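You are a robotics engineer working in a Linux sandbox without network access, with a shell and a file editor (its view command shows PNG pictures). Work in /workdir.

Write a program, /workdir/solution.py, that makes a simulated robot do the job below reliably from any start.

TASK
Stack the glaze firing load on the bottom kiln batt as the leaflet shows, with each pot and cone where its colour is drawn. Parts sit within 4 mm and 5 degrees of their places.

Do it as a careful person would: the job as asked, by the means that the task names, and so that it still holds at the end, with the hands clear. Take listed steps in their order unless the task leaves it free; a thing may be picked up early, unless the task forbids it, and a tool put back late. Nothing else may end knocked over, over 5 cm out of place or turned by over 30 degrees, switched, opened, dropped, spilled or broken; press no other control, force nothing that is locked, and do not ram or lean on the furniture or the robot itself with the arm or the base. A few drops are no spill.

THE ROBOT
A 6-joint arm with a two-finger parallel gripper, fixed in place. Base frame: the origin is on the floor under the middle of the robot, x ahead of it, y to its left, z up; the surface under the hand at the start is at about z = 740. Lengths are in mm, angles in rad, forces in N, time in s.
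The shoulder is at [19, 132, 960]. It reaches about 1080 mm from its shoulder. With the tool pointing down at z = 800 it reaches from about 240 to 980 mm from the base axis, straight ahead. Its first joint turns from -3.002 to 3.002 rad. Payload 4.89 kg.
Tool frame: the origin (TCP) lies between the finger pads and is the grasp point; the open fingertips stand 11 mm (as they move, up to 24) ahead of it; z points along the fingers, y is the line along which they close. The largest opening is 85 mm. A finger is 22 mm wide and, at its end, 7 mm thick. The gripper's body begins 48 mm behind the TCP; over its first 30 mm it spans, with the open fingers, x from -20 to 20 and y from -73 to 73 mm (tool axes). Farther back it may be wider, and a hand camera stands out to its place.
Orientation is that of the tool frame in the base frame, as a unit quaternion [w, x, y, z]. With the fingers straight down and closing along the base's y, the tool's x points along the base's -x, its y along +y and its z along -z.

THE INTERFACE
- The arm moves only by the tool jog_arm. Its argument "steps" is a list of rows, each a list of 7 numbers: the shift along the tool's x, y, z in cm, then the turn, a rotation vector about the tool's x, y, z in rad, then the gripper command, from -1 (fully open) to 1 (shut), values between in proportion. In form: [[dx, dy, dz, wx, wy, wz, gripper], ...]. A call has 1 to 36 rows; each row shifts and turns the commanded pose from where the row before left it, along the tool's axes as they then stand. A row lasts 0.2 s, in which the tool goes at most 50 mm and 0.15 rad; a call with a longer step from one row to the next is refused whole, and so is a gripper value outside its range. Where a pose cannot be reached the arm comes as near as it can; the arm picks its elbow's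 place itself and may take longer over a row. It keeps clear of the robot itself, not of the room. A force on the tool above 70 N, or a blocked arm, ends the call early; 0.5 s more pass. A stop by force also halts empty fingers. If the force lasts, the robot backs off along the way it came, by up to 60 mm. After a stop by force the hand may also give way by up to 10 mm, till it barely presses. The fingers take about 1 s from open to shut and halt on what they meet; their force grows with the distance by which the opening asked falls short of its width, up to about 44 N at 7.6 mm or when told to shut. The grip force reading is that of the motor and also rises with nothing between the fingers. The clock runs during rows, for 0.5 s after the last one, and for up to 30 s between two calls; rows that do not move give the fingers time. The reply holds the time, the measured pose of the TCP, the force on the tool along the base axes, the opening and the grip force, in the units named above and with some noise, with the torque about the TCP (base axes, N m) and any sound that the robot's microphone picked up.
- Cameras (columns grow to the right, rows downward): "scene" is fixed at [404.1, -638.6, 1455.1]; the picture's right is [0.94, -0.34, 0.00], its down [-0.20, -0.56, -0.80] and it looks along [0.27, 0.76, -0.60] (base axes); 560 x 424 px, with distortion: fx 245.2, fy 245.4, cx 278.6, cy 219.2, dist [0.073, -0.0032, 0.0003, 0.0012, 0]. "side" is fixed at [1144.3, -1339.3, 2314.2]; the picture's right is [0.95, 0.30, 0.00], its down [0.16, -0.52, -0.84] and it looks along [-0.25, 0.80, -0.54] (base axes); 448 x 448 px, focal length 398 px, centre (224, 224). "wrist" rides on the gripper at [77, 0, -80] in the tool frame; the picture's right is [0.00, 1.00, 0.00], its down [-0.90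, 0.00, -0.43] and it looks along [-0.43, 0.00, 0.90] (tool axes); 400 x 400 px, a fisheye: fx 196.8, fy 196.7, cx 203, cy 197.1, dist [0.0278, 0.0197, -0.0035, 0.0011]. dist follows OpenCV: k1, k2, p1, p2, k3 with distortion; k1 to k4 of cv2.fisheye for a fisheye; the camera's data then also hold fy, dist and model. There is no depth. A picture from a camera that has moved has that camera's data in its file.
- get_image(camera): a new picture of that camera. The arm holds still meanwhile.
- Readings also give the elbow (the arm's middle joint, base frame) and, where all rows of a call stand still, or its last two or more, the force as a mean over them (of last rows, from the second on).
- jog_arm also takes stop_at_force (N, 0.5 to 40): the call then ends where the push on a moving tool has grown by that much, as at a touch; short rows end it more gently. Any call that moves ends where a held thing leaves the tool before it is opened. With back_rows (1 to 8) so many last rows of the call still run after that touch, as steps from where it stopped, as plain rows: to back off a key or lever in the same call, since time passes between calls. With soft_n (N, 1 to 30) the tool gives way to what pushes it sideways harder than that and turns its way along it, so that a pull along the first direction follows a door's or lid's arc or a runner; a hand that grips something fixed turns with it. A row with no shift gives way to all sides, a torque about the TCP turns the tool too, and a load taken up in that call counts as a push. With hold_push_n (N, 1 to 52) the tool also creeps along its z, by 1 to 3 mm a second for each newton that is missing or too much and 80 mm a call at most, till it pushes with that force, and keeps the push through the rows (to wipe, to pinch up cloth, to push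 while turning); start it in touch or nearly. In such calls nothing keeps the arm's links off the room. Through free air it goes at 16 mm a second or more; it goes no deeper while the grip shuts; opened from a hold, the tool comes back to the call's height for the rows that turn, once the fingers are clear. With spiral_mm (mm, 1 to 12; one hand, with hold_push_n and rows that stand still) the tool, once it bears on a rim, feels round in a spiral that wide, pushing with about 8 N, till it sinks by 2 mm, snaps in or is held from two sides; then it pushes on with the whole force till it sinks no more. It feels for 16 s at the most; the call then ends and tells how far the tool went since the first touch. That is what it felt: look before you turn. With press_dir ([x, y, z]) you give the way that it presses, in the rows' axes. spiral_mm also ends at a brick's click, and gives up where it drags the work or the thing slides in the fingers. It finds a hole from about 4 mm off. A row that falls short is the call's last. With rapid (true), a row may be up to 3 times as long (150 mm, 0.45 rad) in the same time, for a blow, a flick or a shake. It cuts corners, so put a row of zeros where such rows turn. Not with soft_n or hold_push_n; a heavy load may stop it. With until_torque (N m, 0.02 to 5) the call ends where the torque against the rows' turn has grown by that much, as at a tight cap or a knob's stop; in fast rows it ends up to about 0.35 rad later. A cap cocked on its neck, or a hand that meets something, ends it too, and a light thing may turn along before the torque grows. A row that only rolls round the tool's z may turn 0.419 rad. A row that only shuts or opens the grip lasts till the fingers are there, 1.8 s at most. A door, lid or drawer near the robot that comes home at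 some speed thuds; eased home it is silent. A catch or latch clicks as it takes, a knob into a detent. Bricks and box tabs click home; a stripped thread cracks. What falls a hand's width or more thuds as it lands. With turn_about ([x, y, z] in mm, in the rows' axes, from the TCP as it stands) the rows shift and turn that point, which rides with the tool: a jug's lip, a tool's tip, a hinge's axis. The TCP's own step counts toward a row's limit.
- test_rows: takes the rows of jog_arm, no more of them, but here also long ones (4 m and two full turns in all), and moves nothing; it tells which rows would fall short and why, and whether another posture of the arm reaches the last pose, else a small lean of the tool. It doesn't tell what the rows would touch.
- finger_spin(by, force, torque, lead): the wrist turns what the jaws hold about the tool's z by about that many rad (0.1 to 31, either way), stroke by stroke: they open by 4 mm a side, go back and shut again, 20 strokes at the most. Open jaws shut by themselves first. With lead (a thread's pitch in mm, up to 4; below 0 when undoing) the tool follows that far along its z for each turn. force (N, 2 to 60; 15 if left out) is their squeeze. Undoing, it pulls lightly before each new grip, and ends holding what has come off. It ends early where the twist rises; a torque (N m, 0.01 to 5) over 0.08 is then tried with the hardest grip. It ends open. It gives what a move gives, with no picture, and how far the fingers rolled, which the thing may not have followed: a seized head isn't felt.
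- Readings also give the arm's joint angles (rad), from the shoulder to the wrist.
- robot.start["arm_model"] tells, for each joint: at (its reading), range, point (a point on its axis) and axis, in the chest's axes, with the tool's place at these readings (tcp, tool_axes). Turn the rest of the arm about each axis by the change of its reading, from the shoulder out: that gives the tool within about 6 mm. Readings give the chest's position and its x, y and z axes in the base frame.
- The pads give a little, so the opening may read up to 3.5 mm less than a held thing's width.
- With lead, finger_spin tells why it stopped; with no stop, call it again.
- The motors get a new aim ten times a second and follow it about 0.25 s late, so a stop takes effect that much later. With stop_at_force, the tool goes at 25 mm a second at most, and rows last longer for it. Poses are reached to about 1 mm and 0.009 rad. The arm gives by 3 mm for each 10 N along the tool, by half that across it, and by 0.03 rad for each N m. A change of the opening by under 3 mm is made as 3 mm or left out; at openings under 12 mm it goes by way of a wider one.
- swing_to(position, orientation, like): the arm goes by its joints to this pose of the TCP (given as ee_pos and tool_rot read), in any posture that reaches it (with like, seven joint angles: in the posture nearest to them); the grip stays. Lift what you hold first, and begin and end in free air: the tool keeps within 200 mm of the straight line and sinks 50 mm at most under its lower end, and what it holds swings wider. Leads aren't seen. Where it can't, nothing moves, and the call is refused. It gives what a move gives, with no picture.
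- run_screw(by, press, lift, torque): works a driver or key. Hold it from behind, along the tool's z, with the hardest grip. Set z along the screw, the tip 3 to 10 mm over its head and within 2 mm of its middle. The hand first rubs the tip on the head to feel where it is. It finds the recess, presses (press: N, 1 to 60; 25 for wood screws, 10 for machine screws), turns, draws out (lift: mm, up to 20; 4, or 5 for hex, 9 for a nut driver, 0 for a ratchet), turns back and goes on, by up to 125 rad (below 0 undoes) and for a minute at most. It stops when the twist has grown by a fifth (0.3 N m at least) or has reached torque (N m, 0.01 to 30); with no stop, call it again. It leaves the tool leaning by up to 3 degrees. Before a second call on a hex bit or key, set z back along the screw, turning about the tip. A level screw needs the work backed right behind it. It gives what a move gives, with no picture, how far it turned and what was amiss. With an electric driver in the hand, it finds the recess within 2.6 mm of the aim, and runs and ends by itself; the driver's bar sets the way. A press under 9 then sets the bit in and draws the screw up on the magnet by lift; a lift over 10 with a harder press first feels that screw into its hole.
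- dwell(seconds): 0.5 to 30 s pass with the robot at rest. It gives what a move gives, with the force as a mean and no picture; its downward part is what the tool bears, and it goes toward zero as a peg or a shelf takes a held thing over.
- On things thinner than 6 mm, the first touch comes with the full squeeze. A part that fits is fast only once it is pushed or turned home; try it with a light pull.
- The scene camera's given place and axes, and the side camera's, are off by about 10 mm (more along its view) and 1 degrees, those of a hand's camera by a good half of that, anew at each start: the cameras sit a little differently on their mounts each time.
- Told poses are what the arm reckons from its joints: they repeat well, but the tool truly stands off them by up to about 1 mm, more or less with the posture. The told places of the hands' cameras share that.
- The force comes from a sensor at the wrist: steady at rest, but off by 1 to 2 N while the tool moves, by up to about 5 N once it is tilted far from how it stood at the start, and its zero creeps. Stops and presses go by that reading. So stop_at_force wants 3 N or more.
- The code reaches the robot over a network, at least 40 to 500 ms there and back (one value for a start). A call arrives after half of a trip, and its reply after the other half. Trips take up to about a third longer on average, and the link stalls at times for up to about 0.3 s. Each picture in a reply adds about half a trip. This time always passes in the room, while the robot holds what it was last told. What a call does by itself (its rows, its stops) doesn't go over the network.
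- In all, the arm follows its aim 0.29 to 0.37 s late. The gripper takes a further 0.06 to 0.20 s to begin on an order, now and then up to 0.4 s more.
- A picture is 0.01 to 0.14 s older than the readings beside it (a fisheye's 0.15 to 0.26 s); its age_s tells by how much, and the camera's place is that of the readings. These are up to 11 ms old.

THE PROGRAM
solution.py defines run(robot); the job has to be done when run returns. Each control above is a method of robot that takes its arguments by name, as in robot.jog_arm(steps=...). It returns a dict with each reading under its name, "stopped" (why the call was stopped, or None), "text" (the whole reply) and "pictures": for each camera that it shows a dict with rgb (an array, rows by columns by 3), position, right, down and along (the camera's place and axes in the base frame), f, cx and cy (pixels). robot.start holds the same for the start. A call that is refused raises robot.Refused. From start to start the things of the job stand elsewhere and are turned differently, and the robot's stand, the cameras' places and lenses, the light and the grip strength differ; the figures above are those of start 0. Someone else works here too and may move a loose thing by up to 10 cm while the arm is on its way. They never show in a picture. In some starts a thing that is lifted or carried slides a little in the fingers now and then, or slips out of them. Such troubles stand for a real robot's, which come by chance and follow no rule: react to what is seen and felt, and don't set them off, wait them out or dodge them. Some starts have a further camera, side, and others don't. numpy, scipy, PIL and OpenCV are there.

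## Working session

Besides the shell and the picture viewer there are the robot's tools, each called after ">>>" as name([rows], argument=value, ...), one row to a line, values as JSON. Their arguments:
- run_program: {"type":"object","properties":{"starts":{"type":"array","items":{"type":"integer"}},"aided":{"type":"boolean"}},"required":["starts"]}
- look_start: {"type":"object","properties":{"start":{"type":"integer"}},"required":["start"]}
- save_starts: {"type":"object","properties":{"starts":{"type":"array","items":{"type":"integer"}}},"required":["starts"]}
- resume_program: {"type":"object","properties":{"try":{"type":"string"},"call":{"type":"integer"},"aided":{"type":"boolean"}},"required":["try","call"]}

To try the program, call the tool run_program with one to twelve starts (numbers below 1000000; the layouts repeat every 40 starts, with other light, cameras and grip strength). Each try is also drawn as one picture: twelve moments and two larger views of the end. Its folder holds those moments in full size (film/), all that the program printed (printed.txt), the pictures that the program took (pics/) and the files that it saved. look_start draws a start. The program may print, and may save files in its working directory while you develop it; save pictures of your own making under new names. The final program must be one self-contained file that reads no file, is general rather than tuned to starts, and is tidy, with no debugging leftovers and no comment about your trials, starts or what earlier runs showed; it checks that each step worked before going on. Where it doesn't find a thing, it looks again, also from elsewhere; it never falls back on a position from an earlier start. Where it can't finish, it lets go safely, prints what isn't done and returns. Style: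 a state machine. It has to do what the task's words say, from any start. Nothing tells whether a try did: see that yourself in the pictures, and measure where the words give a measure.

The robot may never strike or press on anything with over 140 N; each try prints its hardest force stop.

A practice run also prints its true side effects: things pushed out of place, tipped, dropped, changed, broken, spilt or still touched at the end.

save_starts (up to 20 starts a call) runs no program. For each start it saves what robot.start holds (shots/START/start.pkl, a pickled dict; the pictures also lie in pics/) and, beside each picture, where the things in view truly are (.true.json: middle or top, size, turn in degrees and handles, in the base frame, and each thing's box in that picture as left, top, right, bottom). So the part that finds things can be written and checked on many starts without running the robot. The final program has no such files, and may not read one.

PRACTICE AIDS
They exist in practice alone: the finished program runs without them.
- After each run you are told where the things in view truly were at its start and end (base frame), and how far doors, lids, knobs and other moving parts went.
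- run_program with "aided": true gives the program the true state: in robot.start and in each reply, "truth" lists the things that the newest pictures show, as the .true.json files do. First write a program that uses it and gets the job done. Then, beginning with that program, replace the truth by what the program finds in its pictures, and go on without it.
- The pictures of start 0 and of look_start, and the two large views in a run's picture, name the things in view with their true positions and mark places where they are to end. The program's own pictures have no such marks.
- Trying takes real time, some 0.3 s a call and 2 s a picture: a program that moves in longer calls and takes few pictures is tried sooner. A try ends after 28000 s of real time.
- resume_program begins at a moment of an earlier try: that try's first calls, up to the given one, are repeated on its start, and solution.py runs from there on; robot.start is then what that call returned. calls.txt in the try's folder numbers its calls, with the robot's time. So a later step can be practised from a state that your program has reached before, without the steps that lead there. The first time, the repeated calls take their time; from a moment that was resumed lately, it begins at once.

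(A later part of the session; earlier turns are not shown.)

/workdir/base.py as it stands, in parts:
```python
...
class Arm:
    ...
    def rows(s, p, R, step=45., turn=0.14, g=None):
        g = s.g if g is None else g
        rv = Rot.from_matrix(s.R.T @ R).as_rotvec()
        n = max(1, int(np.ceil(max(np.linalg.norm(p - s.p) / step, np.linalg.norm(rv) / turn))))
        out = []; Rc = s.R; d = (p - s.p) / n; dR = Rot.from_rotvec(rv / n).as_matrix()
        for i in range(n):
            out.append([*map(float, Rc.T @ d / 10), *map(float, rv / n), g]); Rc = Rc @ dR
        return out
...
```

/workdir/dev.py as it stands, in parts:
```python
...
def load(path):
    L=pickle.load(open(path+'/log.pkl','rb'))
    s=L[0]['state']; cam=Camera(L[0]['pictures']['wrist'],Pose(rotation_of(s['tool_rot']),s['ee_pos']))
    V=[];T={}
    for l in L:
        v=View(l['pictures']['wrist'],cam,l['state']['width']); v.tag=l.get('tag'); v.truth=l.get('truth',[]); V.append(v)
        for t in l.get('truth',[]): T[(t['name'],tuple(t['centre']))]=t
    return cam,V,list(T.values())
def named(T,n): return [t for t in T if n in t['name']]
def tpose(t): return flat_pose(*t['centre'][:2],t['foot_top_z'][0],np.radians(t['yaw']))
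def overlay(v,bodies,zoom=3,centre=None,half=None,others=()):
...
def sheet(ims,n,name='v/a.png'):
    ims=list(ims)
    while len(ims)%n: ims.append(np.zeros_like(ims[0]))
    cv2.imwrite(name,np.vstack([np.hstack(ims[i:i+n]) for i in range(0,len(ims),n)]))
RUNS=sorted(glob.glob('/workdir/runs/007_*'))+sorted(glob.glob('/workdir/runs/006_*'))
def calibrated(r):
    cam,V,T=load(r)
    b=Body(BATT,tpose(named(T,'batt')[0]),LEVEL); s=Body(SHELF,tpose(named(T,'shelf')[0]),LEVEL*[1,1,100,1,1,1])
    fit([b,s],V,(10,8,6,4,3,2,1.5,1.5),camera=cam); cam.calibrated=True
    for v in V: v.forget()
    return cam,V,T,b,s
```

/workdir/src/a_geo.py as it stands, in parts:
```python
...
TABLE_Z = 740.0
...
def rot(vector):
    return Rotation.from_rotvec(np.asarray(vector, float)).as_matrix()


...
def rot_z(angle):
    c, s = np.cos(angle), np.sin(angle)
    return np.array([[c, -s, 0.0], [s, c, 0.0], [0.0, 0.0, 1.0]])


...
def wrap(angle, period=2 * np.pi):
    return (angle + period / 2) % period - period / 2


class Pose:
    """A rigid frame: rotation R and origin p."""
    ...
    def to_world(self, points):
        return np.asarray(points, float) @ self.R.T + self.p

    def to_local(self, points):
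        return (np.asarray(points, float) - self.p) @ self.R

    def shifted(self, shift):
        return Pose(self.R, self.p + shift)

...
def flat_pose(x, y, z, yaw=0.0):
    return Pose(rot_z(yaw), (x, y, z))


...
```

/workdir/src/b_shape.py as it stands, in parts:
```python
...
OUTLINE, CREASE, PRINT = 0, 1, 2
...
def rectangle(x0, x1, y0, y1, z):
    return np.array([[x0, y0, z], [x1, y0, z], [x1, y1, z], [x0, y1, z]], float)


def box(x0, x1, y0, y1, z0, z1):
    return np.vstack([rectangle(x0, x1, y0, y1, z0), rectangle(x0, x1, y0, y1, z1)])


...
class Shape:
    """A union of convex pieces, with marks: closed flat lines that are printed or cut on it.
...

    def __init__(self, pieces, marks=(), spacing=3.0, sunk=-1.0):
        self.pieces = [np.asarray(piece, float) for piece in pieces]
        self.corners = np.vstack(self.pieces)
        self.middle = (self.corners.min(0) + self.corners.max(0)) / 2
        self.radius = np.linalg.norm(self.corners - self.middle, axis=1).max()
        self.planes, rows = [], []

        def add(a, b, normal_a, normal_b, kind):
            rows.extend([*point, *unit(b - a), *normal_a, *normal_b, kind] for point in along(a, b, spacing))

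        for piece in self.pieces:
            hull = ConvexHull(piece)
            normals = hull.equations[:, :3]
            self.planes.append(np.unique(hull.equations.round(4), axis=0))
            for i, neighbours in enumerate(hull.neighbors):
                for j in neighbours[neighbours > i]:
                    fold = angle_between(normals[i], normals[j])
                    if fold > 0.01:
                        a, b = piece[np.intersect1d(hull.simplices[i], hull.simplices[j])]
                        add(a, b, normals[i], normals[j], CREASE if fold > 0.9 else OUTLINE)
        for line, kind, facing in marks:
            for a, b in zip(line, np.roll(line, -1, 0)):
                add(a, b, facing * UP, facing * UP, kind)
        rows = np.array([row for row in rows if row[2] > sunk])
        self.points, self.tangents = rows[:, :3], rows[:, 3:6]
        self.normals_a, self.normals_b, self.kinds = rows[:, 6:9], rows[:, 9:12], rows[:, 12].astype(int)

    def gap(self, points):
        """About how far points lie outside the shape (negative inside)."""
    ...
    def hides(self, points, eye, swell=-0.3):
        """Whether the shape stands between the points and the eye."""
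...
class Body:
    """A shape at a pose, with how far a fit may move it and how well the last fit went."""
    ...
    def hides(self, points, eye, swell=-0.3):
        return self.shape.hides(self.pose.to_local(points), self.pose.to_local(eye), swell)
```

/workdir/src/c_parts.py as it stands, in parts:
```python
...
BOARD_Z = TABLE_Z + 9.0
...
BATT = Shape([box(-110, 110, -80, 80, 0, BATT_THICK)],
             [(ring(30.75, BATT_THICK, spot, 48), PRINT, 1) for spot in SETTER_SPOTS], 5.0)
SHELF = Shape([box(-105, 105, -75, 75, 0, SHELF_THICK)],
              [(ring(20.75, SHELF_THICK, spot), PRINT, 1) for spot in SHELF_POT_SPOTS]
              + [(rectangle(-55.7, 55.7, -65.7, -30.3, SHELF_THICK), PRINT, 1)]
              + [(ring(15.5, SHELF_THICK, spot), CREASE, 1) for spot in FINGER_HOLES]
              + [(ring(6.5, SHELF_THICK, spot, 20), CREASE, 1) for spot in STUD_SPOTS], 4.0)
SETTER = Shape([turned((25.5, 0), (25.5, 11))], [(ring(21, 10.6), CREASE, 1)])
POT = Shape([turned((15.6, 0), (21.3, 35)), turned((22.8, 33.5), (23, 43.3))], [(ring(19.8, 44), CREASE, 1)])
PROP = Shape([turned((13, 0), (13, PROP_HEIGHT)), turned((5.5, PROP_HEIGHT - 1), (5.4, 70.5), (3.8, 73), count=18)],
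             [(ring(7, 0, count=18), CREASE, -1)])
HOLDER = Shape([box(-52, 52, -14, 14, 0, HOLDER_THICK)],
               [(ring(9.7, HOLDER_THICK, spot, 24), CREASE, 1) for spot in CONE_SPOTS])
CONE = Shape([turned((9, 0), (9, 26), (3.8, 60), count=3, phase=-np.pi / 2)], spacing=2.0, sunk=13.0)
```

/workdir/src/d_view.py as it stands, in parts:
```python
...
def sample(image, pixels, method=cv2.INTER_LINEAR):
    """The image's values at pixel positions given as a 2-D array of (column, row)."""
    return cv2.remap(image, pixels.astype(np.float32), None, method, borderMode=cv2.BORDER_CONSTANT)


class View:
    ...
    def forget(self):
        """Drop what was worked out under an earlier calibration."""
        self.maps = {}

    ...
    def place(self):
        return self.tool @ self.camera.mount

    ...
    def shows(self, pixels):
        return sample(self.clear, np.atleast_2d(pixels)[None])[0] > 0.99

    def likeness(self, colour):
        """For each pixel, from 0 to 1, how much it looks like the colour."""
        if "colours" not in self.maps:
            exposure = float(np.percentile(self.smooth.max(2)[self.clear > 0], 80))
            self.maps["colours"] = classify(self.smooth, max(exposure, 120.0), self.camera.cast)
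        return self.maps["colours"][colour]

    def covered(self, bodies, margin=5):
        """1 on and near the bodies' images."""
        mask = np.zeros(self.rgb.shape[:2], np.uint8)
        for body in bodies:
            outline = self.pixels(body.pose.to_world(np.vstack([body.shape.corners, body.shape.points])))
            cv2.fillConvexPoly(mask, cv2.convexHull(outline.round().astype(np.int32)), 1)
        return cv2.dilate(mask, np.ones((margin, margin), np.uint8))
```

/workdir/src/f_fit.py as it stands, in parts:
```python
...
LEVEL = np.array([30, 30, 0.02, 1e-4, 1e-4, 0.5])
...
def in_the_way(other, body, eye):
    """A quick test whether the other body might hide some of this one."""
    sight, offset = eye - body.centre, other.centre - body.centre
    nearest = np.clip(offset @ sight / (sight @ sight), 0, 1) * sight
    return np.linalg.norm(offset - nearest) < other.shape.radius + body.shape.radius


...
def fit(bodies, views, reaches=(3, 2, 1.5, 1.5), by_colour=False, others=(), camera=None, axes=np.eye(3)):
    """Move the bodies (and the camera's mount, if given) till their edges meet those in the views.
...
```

View /workdir/v/a.png

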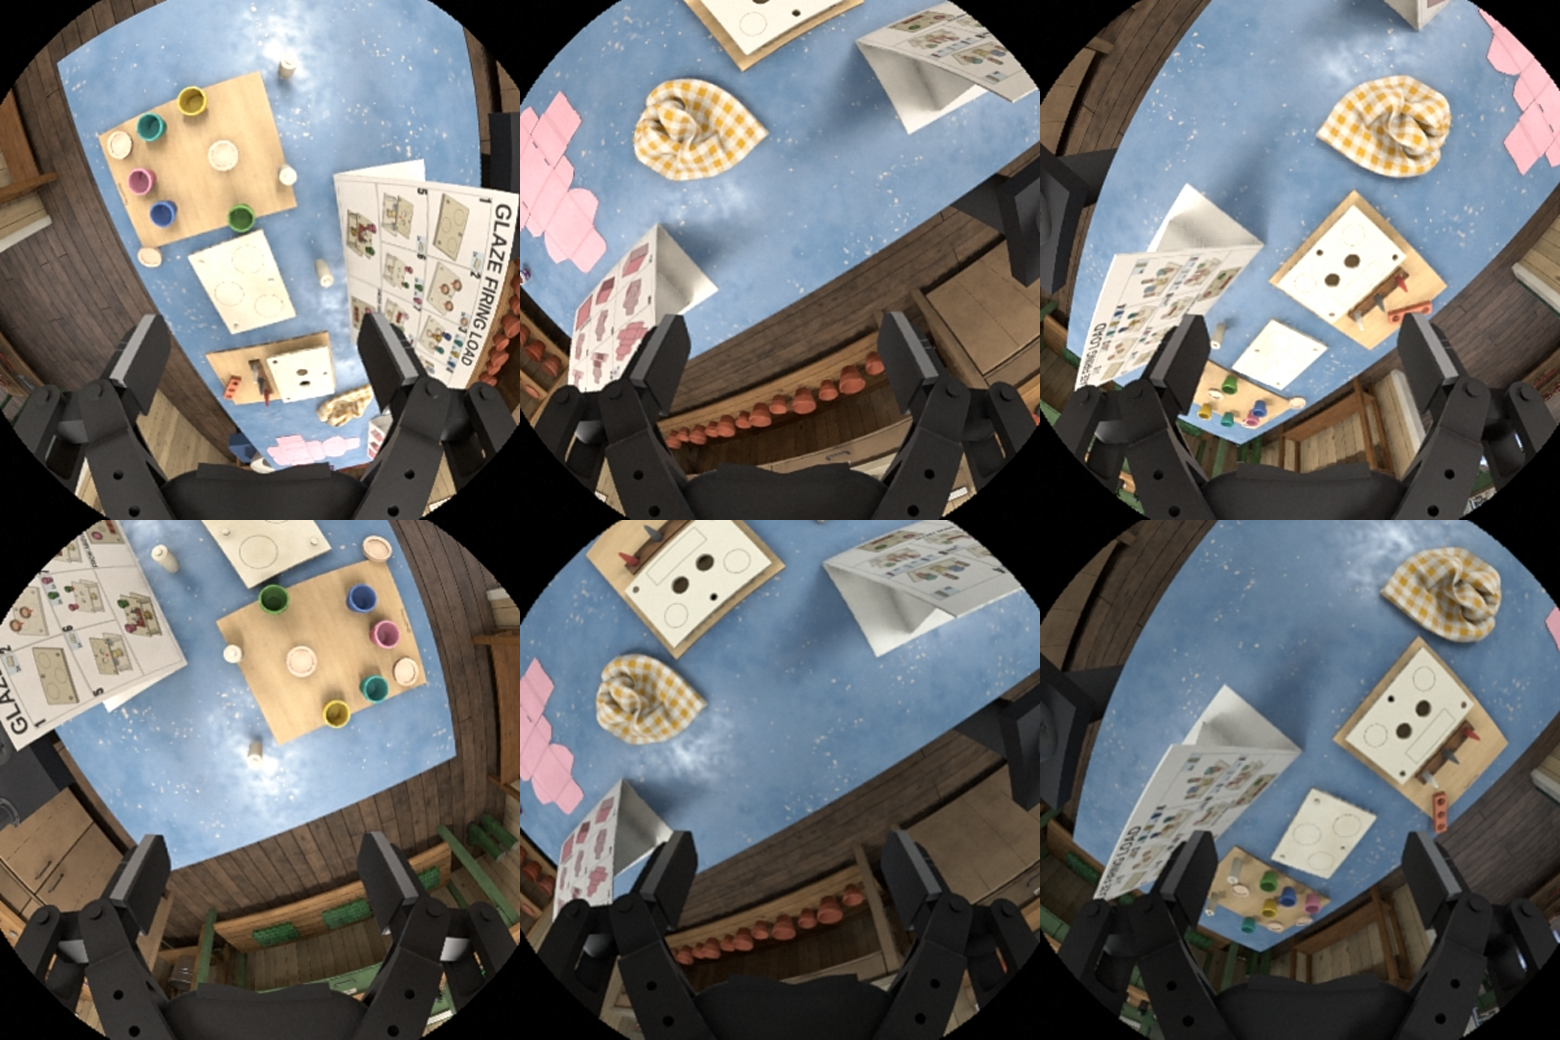

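```bash
cd /workdir; cat >> src/c_parts.py <<'E'

# The leaflet's frame lies in the middle of its lower edge, with y up the page and z out of it.
LEAFLET_SLOPE, LEAFLET_FOOT = np.radians(60.0), 4.0
LEAFLET = Shape([[(x, y, z) for x in (-210, 210) for y, z in ((0, 0), (302, 0), (301, -3), (72, -130))]],
                [(rectangle(x0, x1, y0, y1, 0), PRINT, 1) for x0, x1, y0, y1 in (
                    (-201, 201, 8.3, 270.5), (-201, 201, 95.5, 183.5), (-100.5, 100.5, 95.5, 270.5),
                    (0, 201, 8.3, 270.5))], 8.0)


class Rest:
    """A way for a part to lie.

    headings is how many of them in a half turn differ in bulk; turns are further ones that look much alike.
    """

    def __init__(self, shape, turn, headings, turns, height=0.0):
        self.R = rot(turn)
        self.lift = height - (shape.corners @ self.R[2]).min()
        self.headings, self.turns = np.pi * np.arange(headings) / headings, turns


class Kind:
    """A sort of part: its shape, the ways it may lie (the proper one first) and its symmetry about z."""

    def __init__(self, name, shape, period, rests):
        self.name, self.shape, self.period = name, shape, period
        self.rests = [Rest(shape, *rest) for rest in rests]


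ONE_WAY, BOTH_WAYS, ROUND = (0.0,), (0.0, np.pi), 0.0
UPRIGHT, ON_SIDE, OVERTURNED = (0, 0, 0), (np.pi / 2, 0, 0), (np.pi, 0, 0)
BATTS = Kind("batt", BATT, 2 * np.pi, [(UPRIGHT, 18, BOTH_WAYS)])
SHELVES = Kind("shelf", SHELF, 2 * np.pi, [(UPRIGHT, 18, BOTH_WAYS)])
LEAFLETS = Kind("leaflet", LEAFLET, 2 * np.pi, [((LEAFLET_SLOPE, 0, 0), -24, ONE_WAY, 2.0)])
SETTERS = Kind("setter", SETTER, ROUND, [(UPRIGHT, 1, ONE_WAY), (OVERTURNED, 1, ONE_WAY)])
POTS = Kind("pot", POT, ROUND, [(UPRIGHT, 1, ONE_WAY), ((1.35, 0, 0), 4, BOTH_WAYS), (OVERTURNED, 1, ONE_WAY)])
PROPS = Kind("prop", PROP, ROUND, [(UPRIGHT, 1, ONE_WAY), (ON_SIDE, 12, BOTH_WAYS)])
HOLDERS = Kind("holder", HOLDER, np.pi, [(UPRIGHT, 12, ONE_WAY), (ON_SIDE, 12, BOTH_WAYS), (OVERTURNED, 12, ONE_WAY)])
CONES = Kind("cone", CONE, 2 * np.pi / 3, [(UPRIGHT, 1, np.arange(4) * np.pi / 6), ((-np.pi / 2, 0, 0), 12, BOTH_WAYS)])
E
python3 - <<'E'
s=open('/workdir/src/c_parts.py').read()
s=s.replace('''    headings is how many of them in a half turn differ in bulk; turns are further ones that look much alike.''','''    The headings differ in bulk and are searched for; the turns, added to them, only show in the edges.''')
s=s.replace("self.headings, self.turns = np.pi * np.arange(headings) / headings, turns","self.headings, self.turns = headings, turns")
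s=s[:s.index("ONE_WAY, BOTH")]+'''ONE_WAY, BOTH_WAYS, HALF_TURN, FULL_TURN = [0.0], [0.0, np.pi], np.arange(12) * np.pi / 12, np.arange(36) * np.pi / 18
UPRIGHT, ON_SIDE, OVERTURNED, ROUND = (0, 0, 0), (np.pi / 2, 0, 0), (np.pi, 0, 0), 0.0
BATTS = Kind("batt", BATT, 2 * np.pi, [(UPRIGHT, FULL_TURN[:18], BOTH_WAYS)])
SHELVES = Kind("shelf", SHELF, 2 * np.pi, [(UPRIGHT, FULL_TURN[:18], BOTH_WAYS)])
LEAFLETS = Kind("leaflet", LEAFLET, 2 * np.pi, [((LEAFLET_SLOPE, 0, 0), FULL_TURN, ONE_WAY, 1.5)])
SETTERS = Kind("setter", SETTER, ROUND, [(UPRIGHT, ONE_WAY, ONE_WAY), (OVERTURNED, ONE_WAY, ONE_WAY)])
POTS = Kind("pot", POT, ROUND, [(UPRIGHT, ONE_WAY, ONE_WAY), ((1.35, 0, 0), ONE_WAY, FULL_TURN[::6]),
                                (OVERTURNED, ONE_WAY, ONE_WAY)])
PROPS = Kind("prop", PROP, ROUND, [(UPRIGHT, ONE_WAY, ONE_WAY), (ON_SIDE, HALF_TURN, BOTH_WAYS)])
HOLDERS = Kind("holder", HOLDER, np.pi, [(UPRIGHT, HALF_TURN, ONE_WAY), (ON_SIDE, HALF_TURN, BOTH_WAYS),
                                         (OVERTURNED, HALF_TURN, ONE_WAY)])
CONES = Kind("cone", CONE, 2 * np.pi / 3, [(UPRIGHT, ONE_WAY, HALF_TURN[:8:2]),
                                           ((-np.pi / 2, 0, 0), HALF_TURN, BOTH_WAYS)])
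'''
s=s.replace("LEAFLET_SLOPE, LEAFLET_FOOT = np.radians(60.0), 4.0","LEAFLET_SLOPE = np.radians(60.0)")
open('/workdir/src/c_parts.py','w').write(s)
s=open('/workdir/src/b_shape.py').read()
s=s.replace('''        self.points, self.tangents = rows[:, :3], rows[:, 3:6]
''','''        self.points, self.tangents = rows[:, :3], rows[:, 3:6]
        scatter = np.random.default_rng(0).uniform(self.corners.min(0), self.corners.max(0), (600, 3))
        self.inner = scatter[(self.gap(scatter) < -1.0) & (scatter[:, 2] > sunk)][:80]
''')
s=s.replace("def __init__(self, pieces, marks=(), spacing=3.0, sunk=-1.0):","def __init__(self, pieces, marks=(), spacing=3.0, sunk=-np.inf):")
open('/workdir/src/b_shape.py','w').write(s)
E
cat > src/g_search.py <<'E'
from f_fit import *
# ---------------------------------------------------------------- searching for parts

LOOSE = np.array([15, 15, 5, 0.15, 0.15, 0.4])


class Part(Body):
    """A body of a known kind and colour."""

    def __init__(self, kind, colour, pose, give=LOOSE):
        super().__init__(kind.shape, pose, give, colour)
        self.kind = kind

    @property
    def score(self):
        return self.support * self.match

    def copy(self, pose=None, give=None):
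        return Part(self.kind, self.colour, pose or self.pose, self.give if give is None else give)


def unhidden(view, colour, known):
    """1 where the picture can tell about this colour: not on the hand, the leaflet or things of that colour."""
    return view.clear * (1 - view.covered([body for body in known if body.colour == colour or body.shape is LEAFLET]))


class Volume:
    """A grid of points over a level frame, which tells where all views agree on a colour."""

    def __init__(self, views, frame, size, step, heights):
        self.views, self.frame, self.step, self.heights = views, frame, step, np.asarray(heights, float)
        self.xs, self.ys = (np.arange(-half, half + 1, step) for half in np.array(size) / 2)
        z, y, x = np.meshgrid(self.heights - frame.p[2], self.ys, self.xs, indexing="ij")
        points = frame.to_world(np.stack([x, y, z], -1).reshape(-1, len(self.xs), 3))
        self.pixels = [view.pixels(points).astype(np.float32) for view in views]
        self.weights = [(400 / np.linalg.norm(points - view.place.p, axis=2)).astype(np.float32) ** 2 for view in views]

    def agreement(self, colour, known=()):
        votes, voters = 0.0, 0.25
        for view, pixels, weight in zip(self.views, self.pixels, self.weights):
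            usable = unhidden(view, colour, known)
            votes = votes + weight * sample(view.likeness(colour) * usable, pixels)
            voters = voters + weight * sample(usable, pixels)
        return (votes / voters).reshape(len(self.heights), len(self.ys), len(self.xs))

    def response(self, agreement, shape, pose):
        """For each place, how much better the colour is agreed on inside the shape than around it."""
        half = int(shape.radius / self.step) + 3
        x, y = np.meshgrid(*[self.step * np.arange(-half, half + 1)] * 2)
        heights = pose.to_world(shape.corners)[:, 2]
        inside = around = count = 0.0
        for level, z in zip(agreement, self.heights):
            if heights.min() < z < heights.max():
                gap = shape.gap(pose.to_local(np.dstack([x, y, np.full(x.shape, z)])))
                core = (gap < 0).astype(np.float32)
                rim = cv2.dilate(core, np.ones((7, 7))) - cv2.dilate(core, np.ones((3, 3)))
                if core.any():
                    kernel = core - rim * core.sum() / rim.sum()
                    inside, count = inside + cv2.filter2D(level, -1, kernel, borderType=cv2.BORDER_CONSTANT), count + core.sum()
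        return inside / count if count else np.zeros_like(agreement[0])

    def guesses(self, kind, colour, known, floors, count):
        """Likely poses for parts of a kind, as (strength, pose), the likeliest first."""
        agreement, found = self.agreement(colour, known), []
        for rest in kind.rests:
            poses = []
            for floor in floors:
                for yaw in rest.headings:
                    R = rot_z(yaw) @ rest.R
                    poses.append(Pose(R, [*(-R @ kind.shape.middle)[:2], floor + rest.lift]))
            responses = np.array([self.response(agreement, kind.shape, pose) for pose in poses])
            best = responses.max(0)
            for _ in range(count):
                row, column = np.unravel_index(best.argmax(), best.shape)
                if best[row, column] < 0.15:
                    break
                spot = self.frame @ flat_pose(self.xs[column], self.ys[row], -self.frame.p[2])
                pose = poses[responses[:, row, column].argmax()]
                found.append((float(best[row, column]), [spot @ flat_pose(0, 0, 0, turn) @ pose for turn in rest.turns]))
                cv2.circle(best, (int(column), int(row)), int(max(22.0, 0.6 * kind.shape.radius) / self.step), 0, -1)
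        return sorted(found, key=lambda guess: -guess[0])


def nearest_views(views, point, count):
    """The views that show the point from closest by."""
    showing = [view for view in views if view.shows(view.pixels(point))[0]]
    return sorted(showing, key=lambda view: np.linalg.norm(view.place.p - point))[:count]


def colour_match(body, views, others=()):
    """How much of the body has its colour, on average over the views."""
    points, values = body.pose.to_world(body.shape.inner), []
    for view in views:
        pixels = view.pixels(points)
        keep = view.shows(pixels)
        for other in others:
            if in_the_way(other, body, view.place.p):
                keep &= ~other.hides(points, view.place.p)
        values.extend(sample(view.likeness(body.colour), pixels[None])[0][keep])
    return float(np.mean(values)) if len(values) > 10 else 0.0


def refine(part, views, others=(), rough=(7, 5, 3), fine=(3, 2, 1.5, 1.5), axes=np.eye(3)):
    """Fit a part first by its colour, then by its edges, and rate it."""
    fit([part], views, rough, by_colour=True, others=others, axes=axes)
    fit([part], views, fine, others=others, axes=axes)
    part.match = colour_match(part, views, others)
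    return part


def overlap(a, b):
    """Whether two bodies claim much of the same space."""
    return np.linalg.norm(a.centre - b.centre) < a.shape.radius + b.shape.radius and max(
        (a.gap(b.pose.to_world(b.shape.inner)) < 0).mean(), (b.gap(a.pose.to_world(a.shape.inner)) < 0).mean()) > 0.15


def search(volume, kind, colour, known, floors, count, give=LOOSE):
    """Fitted candidates for parts of a kind in a volume."""
    candidates = []
    guesses = volume.guesses(kind, colour, known, floors, count + 2)
    for strength, poses in guesses:
        if strength > 0.4 * guesses[0][0]:
            parts = [Part(kind, colour, pose, give) for pose in poses]
            views = nearest_views(volume.views, parts[0].centre, 6)
            candidates.extend(refine(part, views, known) for part in parts)
            for part in parts: part.strength = strength
    return sorted(candidates, key=lambda part: -part.score)
E
cat > t.py <<'E'
from dev import *
for r in RUNS:
    cam,V,T=load(r); O=[v for v in V if v.tag=='over']; t0=time.time()
    vol=Volume(O,flat_pose(550,150,0),(1100,1800),8,[746,773])
    out=[]
    for kind,fl in((BATTS,[740]),(SHELVES,[769])):
        c=search(vol,kind,'white',[],fl,1,LEVEL); t=named(T,kind.name)[0]
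        out.append([(round(p.strength,2),round(p.support,2),round(p.match,2),round(np.linalg.norm(p.pose.p-tpose(t).p)),round(np.degrees(wrap(p.pose.yaw-tpose(t).yaw)))) for p in c[:4]])
    t1=time.time()
    vol=Volume(O,flat_pose(550,150,0),(1100,1800),12,[780,840,900,960])
    c=search(vol,LEAFLETS,'white',[],[740],1,LEVEL)
    print(r[-8:],round(t1-t0,1),round(time.time()-t1,1)); print(out[0]); print(out[1]); print([(round(p.strength,2),round(p.support,2),round(p.match,2),p.pose.p.round().tolist(),round(np.degrees(p.pose.yaw))) for p in c])
E
python3 t.py
```

```text
7_start0 1.1 0.5
[(0.81, 0.3, 0.97, 2, 0), (0.81, 0.26, 0.96, 4, -180), (0.38, 0.3, 0.72, 911, -4), (0.38, 0.27, 0.81, 910, 176)]
[(0.65, 0.3, 0.96, 4, 0), (0.65, 0.24, 0.95, 4, 180), (0.75, 0.17, 0.94, 307, 7), (0.42, 0.19, 0.83, 274, 90)]
[(0.36, 0.11, 0.65, [852.0, -62.0, 744.0], 93), (0.37, 0.09, 0.68, [840.0, 143.0, 744.0], 100), (0.31, 0.09, 0.49, [357.0, 805.0, 744.0], -83)]
start112 1.1 0.5
[(0.87, 0.53, 0.99, 4, 0), (0.87, 0.36, 0.99, 4, -180), (0.6, 0.18, 0.9, 292, 106), (0.6, 0.18, 0.89, 291, -74)]
[(0.69, 0.53, 0.96, 3, 0), (0.69, 0.35, 0.97, 3, 180), (0.78, 0.19, 0.92, 286, 68), (0.78, 0.17, 0.92, 286, -112)]
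[(0.39, 0.15, 0.91, [436.0, 78.0, 744.0], -92), (0.39, 0.11, 0.79, [810.0, 341.0, 744.0], 100), (0.3, 0.1, 0.61, [745.0, 565.0, 744.0], 108)]
_start82 1.0 0.4
[(0.84, 0.37, 0.97, 7, -1), (0.84, 0.26, 0.98, 7, 179), (0.54, 0.25, 0.94, 335, 169), (0.54, 0.23, 0.92, 335, -11)]
[(0.63, 0.34, 0.95, 4, 0), (0.63, 0.23, 0.94, 5, -180), (0.79, 0.19, 0.94, 329, -169), (0.79, 0.18, 0.94, 329, 10)]
[(0.34, 0.11, 0.87, [439.0, 117.0, 744.0], -93), (0.33, 0.15, 0.57, [737.0, 644.0, 744.0], 108), (0.38, 0.11, 0.62, [819.0, 318.0, 744.0], 101)]
_start84 1.2 0.5
[(0.69, 0.24, 0.97, 9, 0), (0.69, 0.2, 0.95, 10, -180), (0.59, 0.18, 0.9, 309, -8), (0.59, 0.18, 0.87, 309, 173)]
[(0.68, 0.25, 0.95, 6, 0), (0.68, 0.21, 0.94, 6, -179), (0.74, 0.18, 0.94, 276, -172), (0.74, 0.18, 0.9, 275, 8)]
[(0.43, 0.17, 0.9, [413.0, -20.0, 744.0], -92), (0.35, 0.13, 0.87, [379.0, -64.0, 744.0], -179), (0.38, 0.11, 0.73, [838.0, 199.0, 744.0], 108)]
_start85 1.1 0.5
[(0.84, 0.28, 0.93, 5, 0), (0.64, 0.27, 0.92, 313, -88), (0.64, 0.26, 0.91, 313, 92), (0.84, 0.22, 0.95, 3, 180)]
[(0.63, 0.31, 0.94, 5, 0), (0.63, 0.23, 0.95, 4, -180), (0.72, 0.21, 0.88, 293, 87), (0.72, 0.21, 0.87, 293, -93)]
[(0.33, 0.22, 0.84, [411.0, 77.0, 744.0], -89), (0.36, 0.11, 0.67, [818.0, 336.0, 744.0], 109), (0.33, 0.11, 0.61, [745.0, 525.0, 744.0], 108)]
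_start89 1.1 0.5
[(0.81, 0.36, 0.95, 4, -1), (0.81, 0.29, 0.96, 3, 180), (0.4, 0.24, 0.81, 394, -4), (0.4, 0.21, 0.83, 394, 176)]
[(0.64, 0.38, 0.94, 5, -1), (0.64, 0.31, 0.93, 5, 179), (0.73, 0.17, 0.92, 291, 80), (0.45, 0.18, 0.84, 281, -101)]
[(0.31, 0.24, 0.93, [547.0, 125.0, 744.0], 78), (0.29, 0.11, 0.55, [761.0, 532.0, 744.0], 108), (0.39, 0.09, 0.69, [820.0, 370.0, 744.0], 111)]
_start95 0.9 0.3
[(0.78, 0.43, 0.98, 6, 0), (0.78, 0.3, 0.97, 6, -180), (0.46, 0.26, 0.88, 941, 172), (0.46, 0.23, 0.9, 941, -8)]
[(0.68, 0.29, 0.95, 4, 0), (0.46, 0.24, 0.89, 620, 176), (0.68, 0.22, 0.96, 4, 180), (0.46, 0.23, 0.89, 620, -5)]
[(0.41, 0.12, 0.9, [463.0, 57.0, 744.0], -92), (0.41, 0.08, 0.75, [884.0, 239.0, 744.0], 118), (0.35, 0.09, 0.56, [380.0, 859.0, 744.0], -98)]
_start98 0.7 0.3
[(0.75, 0.32, 0.94, 11, 0), (0.75, 0.27, 0.95, 11, 180), (0.42, 0.18, 0.93, 267, -77), (0.37, 0.18, 0.83, 330, -168)]
[(0.43, 0.28, 0.9, 6, -1), (0.43, 0.25, 0.91, 12, 178), (0.72, 0.15, 0.92, 248, 84), (0.72, 0.14, 0.93, 249, -96)]
[(0.29, 0.16, 0.82, [277.0, 351.0, 744.0], -50), (0.36, 0.09, 0.73, [451.0, 754.0, 744.0], 159), (0.29, 0.11, 0.58, [545.0, 748.0, 744.0], -136)]
_start44 0.8 0.4
[(0.86, 0.35, 0.94, 6, 0), (0.86, 0.26, 0.96, 6, 180), (0.58, 0.26, 0.91, 304, -8), (0.58, 0.25, 0.92, 304, 172)]
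[(0.53, 0.4, 0.92, 6, 0), (0.53, 0.28, 0.93, 6, -180), (0.72, 0.23, 0.88, 283, 8), (0.72, 0.21, 0.87, 284, -172)]
[(0.43, 0.2, 0.88, [409.0, -24.0, 744.0], -91), (0.36, 0.15, 0.71, [354.0, -80.0, 744.0], 179), (0.35, 0.1, 0.7, [819.0, 249.0, 744.0], 109)]
_start45 1.1 0.5
[(0.67, 0.25, 0.93, 300, -88), (0.67, 0.25, 0.92, 300, 92), (0.81, 0.2, 0.92, 7, 0), (0.81, 0.19, 0.96, 7, 180)]
[(0.64, 0.32, 0.97, 8, 0), (0.64, 0.23, 0.96, 9, 180), (0.7, 0.17, 0.87, 290, 88), (0.41, 0.17, 0.83, 307, -82)]
[(0.33, 0.1, 0.77, [414.0, 137.0, 744.0], -68), (0.36, 0.08, 0.68, [818.0, 349.0, 744.0], 110), (0.32, 0.08, 0.62, [751.0, 517.0, 744.0], 108)]
_start53 0.8 0.3
[(0.86, 0.38, 0.97, 3, 0), (0.86, 0.27, 0.96, 3, 180), (0.44, 0.28, 0.87, 362, 93), (0.44, 0.26, 0.86, 362, -87)]
[(0.76, 0.46, 0.95, 5, 0), (0.76, 0.3, 0.95, 5, -180), (0.77, 0.19, 0.94, 286, -3), (0.77, 0.19, 0.93, 287, 177)]
[(0.35, 0.29, 0.93, [1006.0, 30.0, 744.0], 91), (0.41, 0.16, 0.91, [921.0, 52.0, 744.0], -91), (0.41, 0.09, 0.74, [783.0, -91.0, 744.0], 98)]
_start58 0.7 0.3
[(0.48, 0.35, 0.94, 269, -88), (0.79, 0.33, 0.96, 6, 0), (0.48, 0.31, 0.94, 270, 92), (0.79, 0.3, 0.94, 6, 180)]
[(0.5, 0.27, 0.94, 8, -1), (0.5, 0.26, 0.98, 9, 179), (0.74, 0.21, 0.94, 253, 87), (0.74, 0.2, 0.92, 253, -93)]
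[(0.35, 0.12, 0.86, [306.0, 335.0, 744.0], -36), (0.41, 0.09, 0.72, [449.0, 749.0, 744.0], 158), (0.29, 0.09, 0.54, [557.0, 744.0, 744.0], -140)]
```

```bash
cd /workdir; cat > t.py <<'E'
from dev import *
ims=[]
for r in [RUNS[i] for i in (0,4,5,7,10)]:
    cam,V,T,b,s=calibrated(r); b.colour=s.colour='white'; O=[v for v in V if v.tag=='over']
    vol=Volume(O,flat_pose(550,150,0),(1100,1800),12,[760,800,840,880,920,960,995])
    A=vol.agreement('white',[b,s])
    ims+=[cv2.resize((a*255).astype(np.uint8),None,fx=2,fy=2,interpolation=0) for a in A]
sheet(ims,7)
E
python3 t.py
```

```text
(no output)
```

View /workdir/v/a.png

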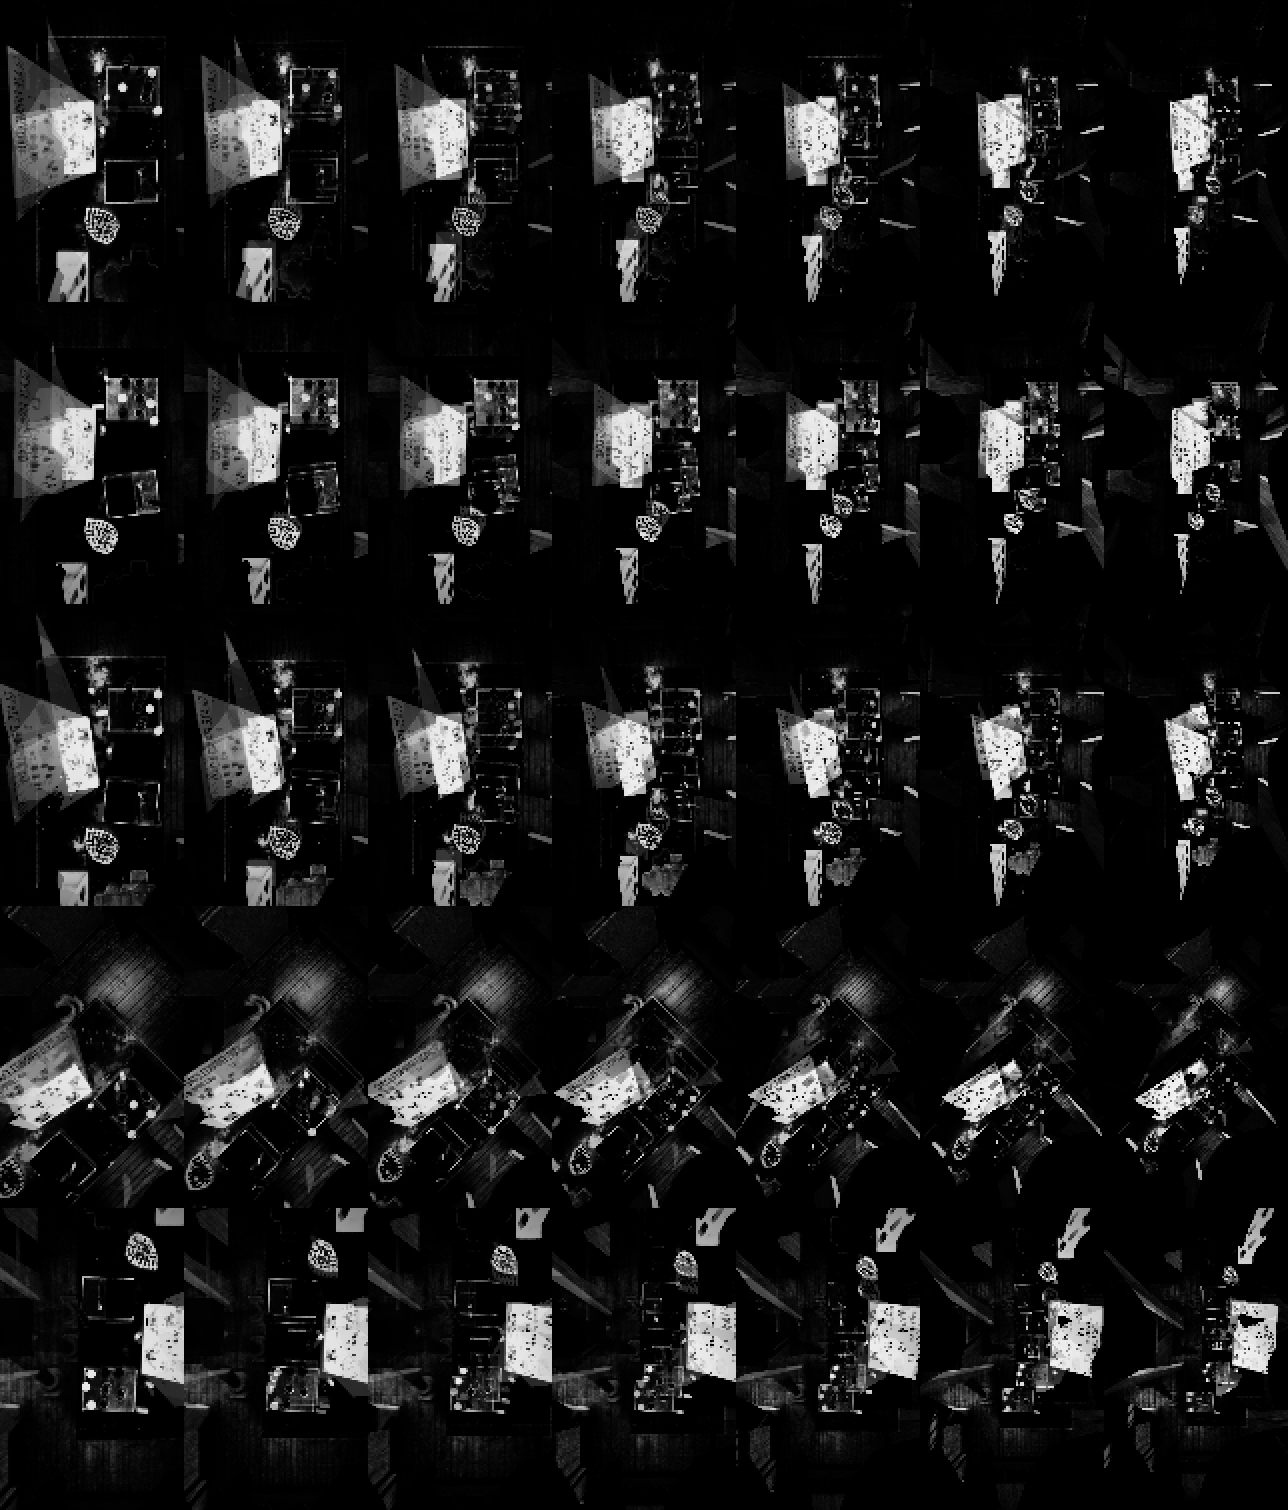

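```bash
cd /workdir; python3 - <<'E'
s=open('/workdir/src/c_parts.py').read()
s=s.replace('''LEAFLET = Shape([[(x, y, z) for x in (-210, 210) for y, z in ((0, 0), (302, 0), (301, -3), (72, -130))]],
''','''LEAFLET = Shape([box(-210, 210, 0, 302, -2, 0),
                 [(x, y, z) for x in (-208, 208) for y, z in ((3, -3), (200, -3), (72, -130))]],
''')
s=s.replace('''LEAFLETS = Kind("leaflet", LEAFLET, 2 * np.pi, [((LEAFLET_SLOPE, 0, 0), FULL_TURN, ONE_WAY, 1.5)])\n''','')
s=s.replace("def __init__(self, shape, turn, headings, turns, height=0.0):","def __init__(self, shape, turn, headings, turns):").replace("height - (shape","-(shape")
open('/workdir/src/c_parts.py','w').write(s)
s=open('/workdir/src/g_search.py').read()
s=s.replace('''    def response(self''','''    def lookup(self, agreement, points):
        """The agreement at points of the room."""
        x, y, _ = np.moveaxis(self.frame.to_local(points), -1, 0)
        level = np.interp(points[..., 2], self.heights, np.arange(len(self.heights)))
        return ndimage.map_coordinates(agreement, [level, (y - self.ys[0]) / self.step, (x - self.xs[0]) / self.step],
                                       order=1)

    def response(self''')
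s+='''

def find_plates(views, camera):
    """The batt and the shelf, or None. They also calibrate the camera."""
    volume = Volume(views, flat_pose(500, 100, 0), (1200, 2000), 8, [TABLE_Z + 6, SHELF_REST_Z + 4])
    pairs = []
    for batt_strength, batt_poses in volume.guesses(BATTS, "white", [], [TABLE_Z], 3):
        for shelf_strength, shelf_poses in volume.guesses(SHELVES, "white", [], [SHELF_REST_Z], 3):
            if np.linalg.norm(batt_poses[0].p - shelf_poses[0].p) > 140 and batt_strength + shelf_strength > 0.9:
                plates = [Part(BATTS, "white", batt_poses[0], LEVEL), Part(SHELVES, "white", shelf_poses[0], PLATE)]
                camera.error = np.zeros(6)
                fit(plates, views, (10, 8, 6), by_colour=True, camera=camera)
                fit(plates, views, (5, 4, 3, 2), camera=camera)
                plates = [better_way_round(plate, views) for plate in plates]
                fit(plates, views, (2, 1.5, 1.5), camera=camera)
                pairs.append((min(plate.support for plate in plates), plates, camera.error))
                print('   pair', round(batt_strength,2), round(shelf_strength,2), [round(p.support,2) for p in plates])
    support, plates, camera.error = max(pairs, key=lambda pair: pair[0], default=(0, None, np.zeros(6)))
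    return plates if support > 0.35 else None


def better_way_round(plate, views, others=()):
    both = [plate.copy(plate.pose @ flat_pose(0, 0, 0, turn)) for turn in BOTH_WAYS]
    for one in both:
        fit([one], views, (2, 1.5), others=others)
    return max(both, key=lambda one: one.support)


def find_leaflet(views, plates):
    """The leaflet that faces the batt, or None."""
    batt = plates[0].pose
    volume = Volume(views, flat_pose(*batt.p[:2], 0), (1400, 1400), 10, np.arange(745, 1040, 20))
    agreement = volume.agreement("white", plates)
    across, up = np.linspace(-195, 195, 5), np.linspace(15, 290, 5)
    page = [(x, y, 0) for x in across for y in up]
    beside = ([(x, y, 0) for x in (-226, 226) for y in up] + [(x, 320, 0) for x in across]
              + [(x, -8, 14) for x in np.repeat(across, 2)])
    weights = np.repeat([1 / len(page), -1 / len(beside)], [len(page), len(beside)])
    slope = Pose(rot((LEAFLET_SLOPE, 0, 0)), (0, 0, TABLE_Z + 3.5))
    offsets = np.array([(x, y, 0) for x in range(-360, 361, 15) for y in range(75, 480, 15)], float)
    guesses = []
    for yaw in np.radians(np.arange(0, 360, 5)):
        facing = flat_pose(*batt.p[:2], 0, yaw)
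        scores = volume.lookup(agreement, facing.to_world(offsets[:, None] + slope.to_world(page + beside))) @ weights
        guesses.append((scores.max(), facing @ slope.shifted(offsets[scores.argmax()])))
    leaflets = [Body(LEAFLET, pose, LEVEL, "white") for _, pose in sorted(guesses, key=lambda guess: -guess[0])[:3]]
    for leaflet in leaflets:
        fit([leaflet], views, (14, 10, 7, 5, 3), by_colour=True)
        fit([leaflet], views, (4, 3, 2, 1.5))
    print('   leaflet', sorted([round(g[0],2) for g in guesses])[-3:], [round(l.support,2) for l in leaflets])
    best = max(leaflets, key=lambda leaflet: leaflet.support)
    return best if best.support > 0.25 else None
'''
s=s.replace("LOOSE = np.array([15, 15, 5, 0.15, 0.15, 0.4])","LOOSE = np.array([15, 15, 5, 0.15, 0.15, 0.4])\nPLATE = np.array([30, 30, 2, 1e-4, 1e-4, 0.5])\nSHELF_REST_Z = BOARD_Z + 20.0")
open('/workdir/src/g_search.py','w').write(s)
E
cat > t.py <<'E'
from dev import *
ims=[]
for r in RUNS:
    cam,V,T=load(r); O=[v for v in V if v.tag=='over']; t0=time.time()
    P=find_plates(O,cam); t1=time.time()
    if P is None: print('NONE'); continue
    cam.calibrated=True
    for v in V: v.forget()
    L=find_leaflet(O,P)
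    print(r[-8:],round(t1-t0,1),round(time.time()-t1,1),[((p.pose.p-tpose(t).p).round(1).tolist(),round(np.degrees(wrap(p.pose.yaw-tpose(t).yaw)),1)) for p,t in zip(P,[named(T,'batt')[0],named(T,'shelf')[0]])],cam.error[:3].round(1),L and (L.pose.p.round(),round(np.degrees(L.pose.yaw),1)))
    if L: ims.append(overlay(O[1],[L]+P,zoom=1))
sheet(ims,4)
E
python3 t.py
```

```text
   pair 0.82 0.68 [0.63, 0.61]
   pair 0.82 0.42 [0.63, 0.21]
   pair 0.55 0.77 [0.23, 0.29]
   pair 0.55 0.42 [0.27, 0.22]
   pair 0.39 0.68 [0.26, 0.61]
   leaflet [np.float64(0.54), np.float64(0.64), np.float64(0.68)] [0.53, 0.53, 0.53]
7_start0 2.5 1.9 [([1.9, -0.6, 0.0], np.float64(-0.3)), ([1.5, -0.3, 0.2], np.float64(-0.3))] [ 1.2 -0.4  9.6] (array([561.,  62., 744.]), np.float64(87.9))
   pair 0.87 0.71 [0.77, 0.69]
   pair 0.87 0.42 [0.77, 0.21]
   pair 0.6 0.78 [0.29, 0.26]
   pair 0.6 0.42 [0.29, 0.19]
   pair 0.42 0.78 [0.18, 0.27]
   pair 0.42 0.71 [0.2, 0.69]
   leaflet [np.float64(0.54), np.float64(0.63), np.float64(0.7)] [0.45, 0.45, 0.45]
start112 1.8 1.9 [([-0.2, -1.3, -0.0], np.float64(0.4)), ([-0.4, -1.2, 0.4], np.float64(-0.2))] [0.1 3.5 0.9] (array([584.,  71., 744.]), np.float64(88.6))
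   pair 0.85 0.62 [0.78, 0.72]
   pair 0.85 0.43 [0.78, 0.19]
   pair 0.54 0.8 [0.32, 0.31]
   pair 0.54 0.43 [0.34, 0.2]
   pair 0.4 0.62 [0.33, 0.72]
   leaflet [np.float64(0.52), np.float64(0.63), np.float64(0.66)] [0.42, 0.42, 0.42]
_start82 2.2 1.8 [([0.9, 1.1, 0.0], np.float64(-0.3)), ([0.8, 2.1, 1.0], np.float64(0.4))] [-0.2  0.2  6.3] (array([591., 123., 744.]), np.float64(86.9))
   pair 0.68 0.67 [0.78, 0.8]
   pair 0.58 0.73 [0.31, 0.33]
   pair 0.58 0.42 [0.27, 0.23]
   pair 0.39 0.67 [0.29, 0.8]
   leaflet [np.float64(0.64), np.float64(0.7), np.float64(0.79)] [0.54, 0.54, 0.54]
_start84 1.9 1.2 [([1.1, 0.4, -0.0], np.float64(-0.0)), ([0.9, 0.7, 0.5], np.float64(0.5))] [ 3.9  6.  19. ] (array([563., -23., 744.]), np.float64(89.5))
   pair 0.82 0.63 [0.79, 0.74]
   pair 0.82 0.43 [0.79, 0.22]
   pair 0.65 0.72 [0.31, 0.3]
   pair 0.65 0.43 [0.3, 0.2]
   pair 0.45 0.72 [0.21, 0.33]
   pair 0.45 0.63 [0.2, 0.74]
   leaflet [np.float64(0.51), np.float64(0.6), np.float64(0.66)] [0.46, 0.46, 0.46]
_start85 1.6 1.3 [([0.3, 1.8, -0.0], np.float64(-0.2)), ([-0.5, 1.9, 1.0], np.float64(0.1))] [ 2.8  2.1 -8.2] (array([561.,  99., 744.]), np.float64(91.3))
   pair 0.81 0.64 [0.57, 0.53]
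   pair 0.81 0.45 [0.55, 0.25]
   pair 0.56 0.72 [0.27, 0.29]
   pair 0.56 0.45 [0.29, 0.24]
   pair 0.4 0.72 [0.28, 0.3]
   pair 0.4 0.64 [0.27, 0.53]
   leaflet [np.float64(0.54), np.float64(0.62), np.float64(0.71)] [0.48, 0.48, 0.48]
_start89 2.8 2.0 [([1.0, 0.4, 0.0], np.float64(-0.0)), ([1.3, 0.0, 0.4], np.float64(-0.2))] [ 2.1 -1.7  1.7] (array([556., 129., 744.]), np.float64(80.3))
   pair 0.81 0.69 [0.65, 0.7]
   pair 0.81 0.47 [0.65, 0.25]
   pair 0.59 0.76 [0.36, 0.33]
   pair 0.59 0.47 [0.31, 0.24]
   pair 0.45 0.76 [0.29, 0.34]
   pair 0.45 0.69 [0.29, 0.7]
   leaflet [np.float64(0.56), np.float64(0.66), np.float64(0.72)] [0.39, 0.39, 0.39]
_start95 2.6 2.0 [([-1.4, 1.0, -0.0], np.float64(0.2)), ([-1.1, 0.3, 0.8], np.float64(-0.2))] [ 6.9  2.  -7.2] (array([612.,  58., 744.]), np.float64(87.6))
   pair 0.75 0.43 [0.7, 0.58]
   pair 0.75 0.4 [0.7, 0.22]
   pair 0.42 0.72 [0.28, 0.38]
   pair 0.37 0.72 [0.23, 0.37]
   leaflet [np.float64(0.51), np.float64(0.52), np.float64(0.57)] [0.34, 0.51, 0.29]
_start98 1.9 1.9 [([1.1, 1.1, 0.0], np.float64(-0.3)), ([0.3, -0.2, 0.9], np.float64(-0.1))] [2.6 5.6 7.6] (array([366., 476., 744.]), np.float64(146.8))
   pair 0.86 0.53 [0.69, 0.71]
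   pair 0.86 0.45 [0.71, 0.24]
   pair 0.58 0.72 [0.33, 0.33]
   pair 0.58 0.45 [0.33, 0.21]
   pair 0.47 0.72 [0.26, 0.34]
   pair 0.47 0.53 [0.22, 0.72]
   leaflet [np.float64(0.62), np.float64(0.66), np.float64(0.78)] [0.38, 0.38, 0.38]
_start44 2.7 1.6 [([-1.4, -0.6, -0.0], np.float64(-0.1)), ([-1.9, -0.3, 3.6], np.float64(0.5))] [-3.7  2.1 -8.2] (array([559., -25., 744.]), np.float64(89.3))
   pair 0.8 0.65 [0.68, 0.61]
   pair 0.8 0.4 [0.69, 0.19]
   pair 0.66 0.7 [0.24, 0.27]
   pair 0.66 0.4 [0.25, 0.2]
   pair 0.41 0.7 [0.17, 0.28]
   pair 0.41 0.65 [0.16, 0.61]
   leaflet [np.float64(0.53), np.float64(0.64), np.float64(0.69)] [0.37, 0.37, 0.37]
_start45 1.6 1.2 [([0.0, 1.5, 0.0], np.float64(-0.1)), ([-0.7, 1.9, 1.0], np.float64(0.2))] [2.8 3.1 1.9] (array([561.,  99., 744.]), np.float64(91.4))
   pair 0.89 0.77 [0.75, 0.79]
   pair 0.89 0.39 [0.75, 0.23]
   pair 0.66 0.78 [0.34, 0.24]
   pair 0.66 0.39 [0.29, 0.22]
   pair 0.42 0.78 [0.28, 0.26]
   pair 0.42 0.77 [0.32, 0.79]
   leaflet [np.float64(0.61), np.float64(0.71), np.float64(0.72)] [0.53, 0.53, 0.53]
_start53 1.6 1.2 [([0.2, 0.1, 0.0], np.float64(-0.1)), ([0.3, 1.1, 1.2], np.float64(0.4))] [ 6.2  0.7 -1.3] (array([856.,  29., 744.]), np.float64(-87.1))
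   pair 0.79 0.5 [0.7, 0.64]
   pair 0.79 0.44 [0.67, 0.21]
   pair 0.49 0.75 [0.31, 0.36]
   pair 0.49 0.44 [0.34, 0.22]
   pair 0.43 0.75 [0.15, 0.37]
   pair 0.43 0.5 [0.18, 0.6]
   leaflet [np.float64(0.52), np.float64(0.58), np.float64(0.6)] [0.37, 0.37, 0.37]
_start58 1.5 1.2 [([-0.5, 0.8, -0.0], np.float64(-0.3)), ([-1.5, -0.9, 1.7], np.float64(-0.0))] [ 0.1  1.1 -5.7] (array([365., 476., 744.]), np.float64(146.6))
```

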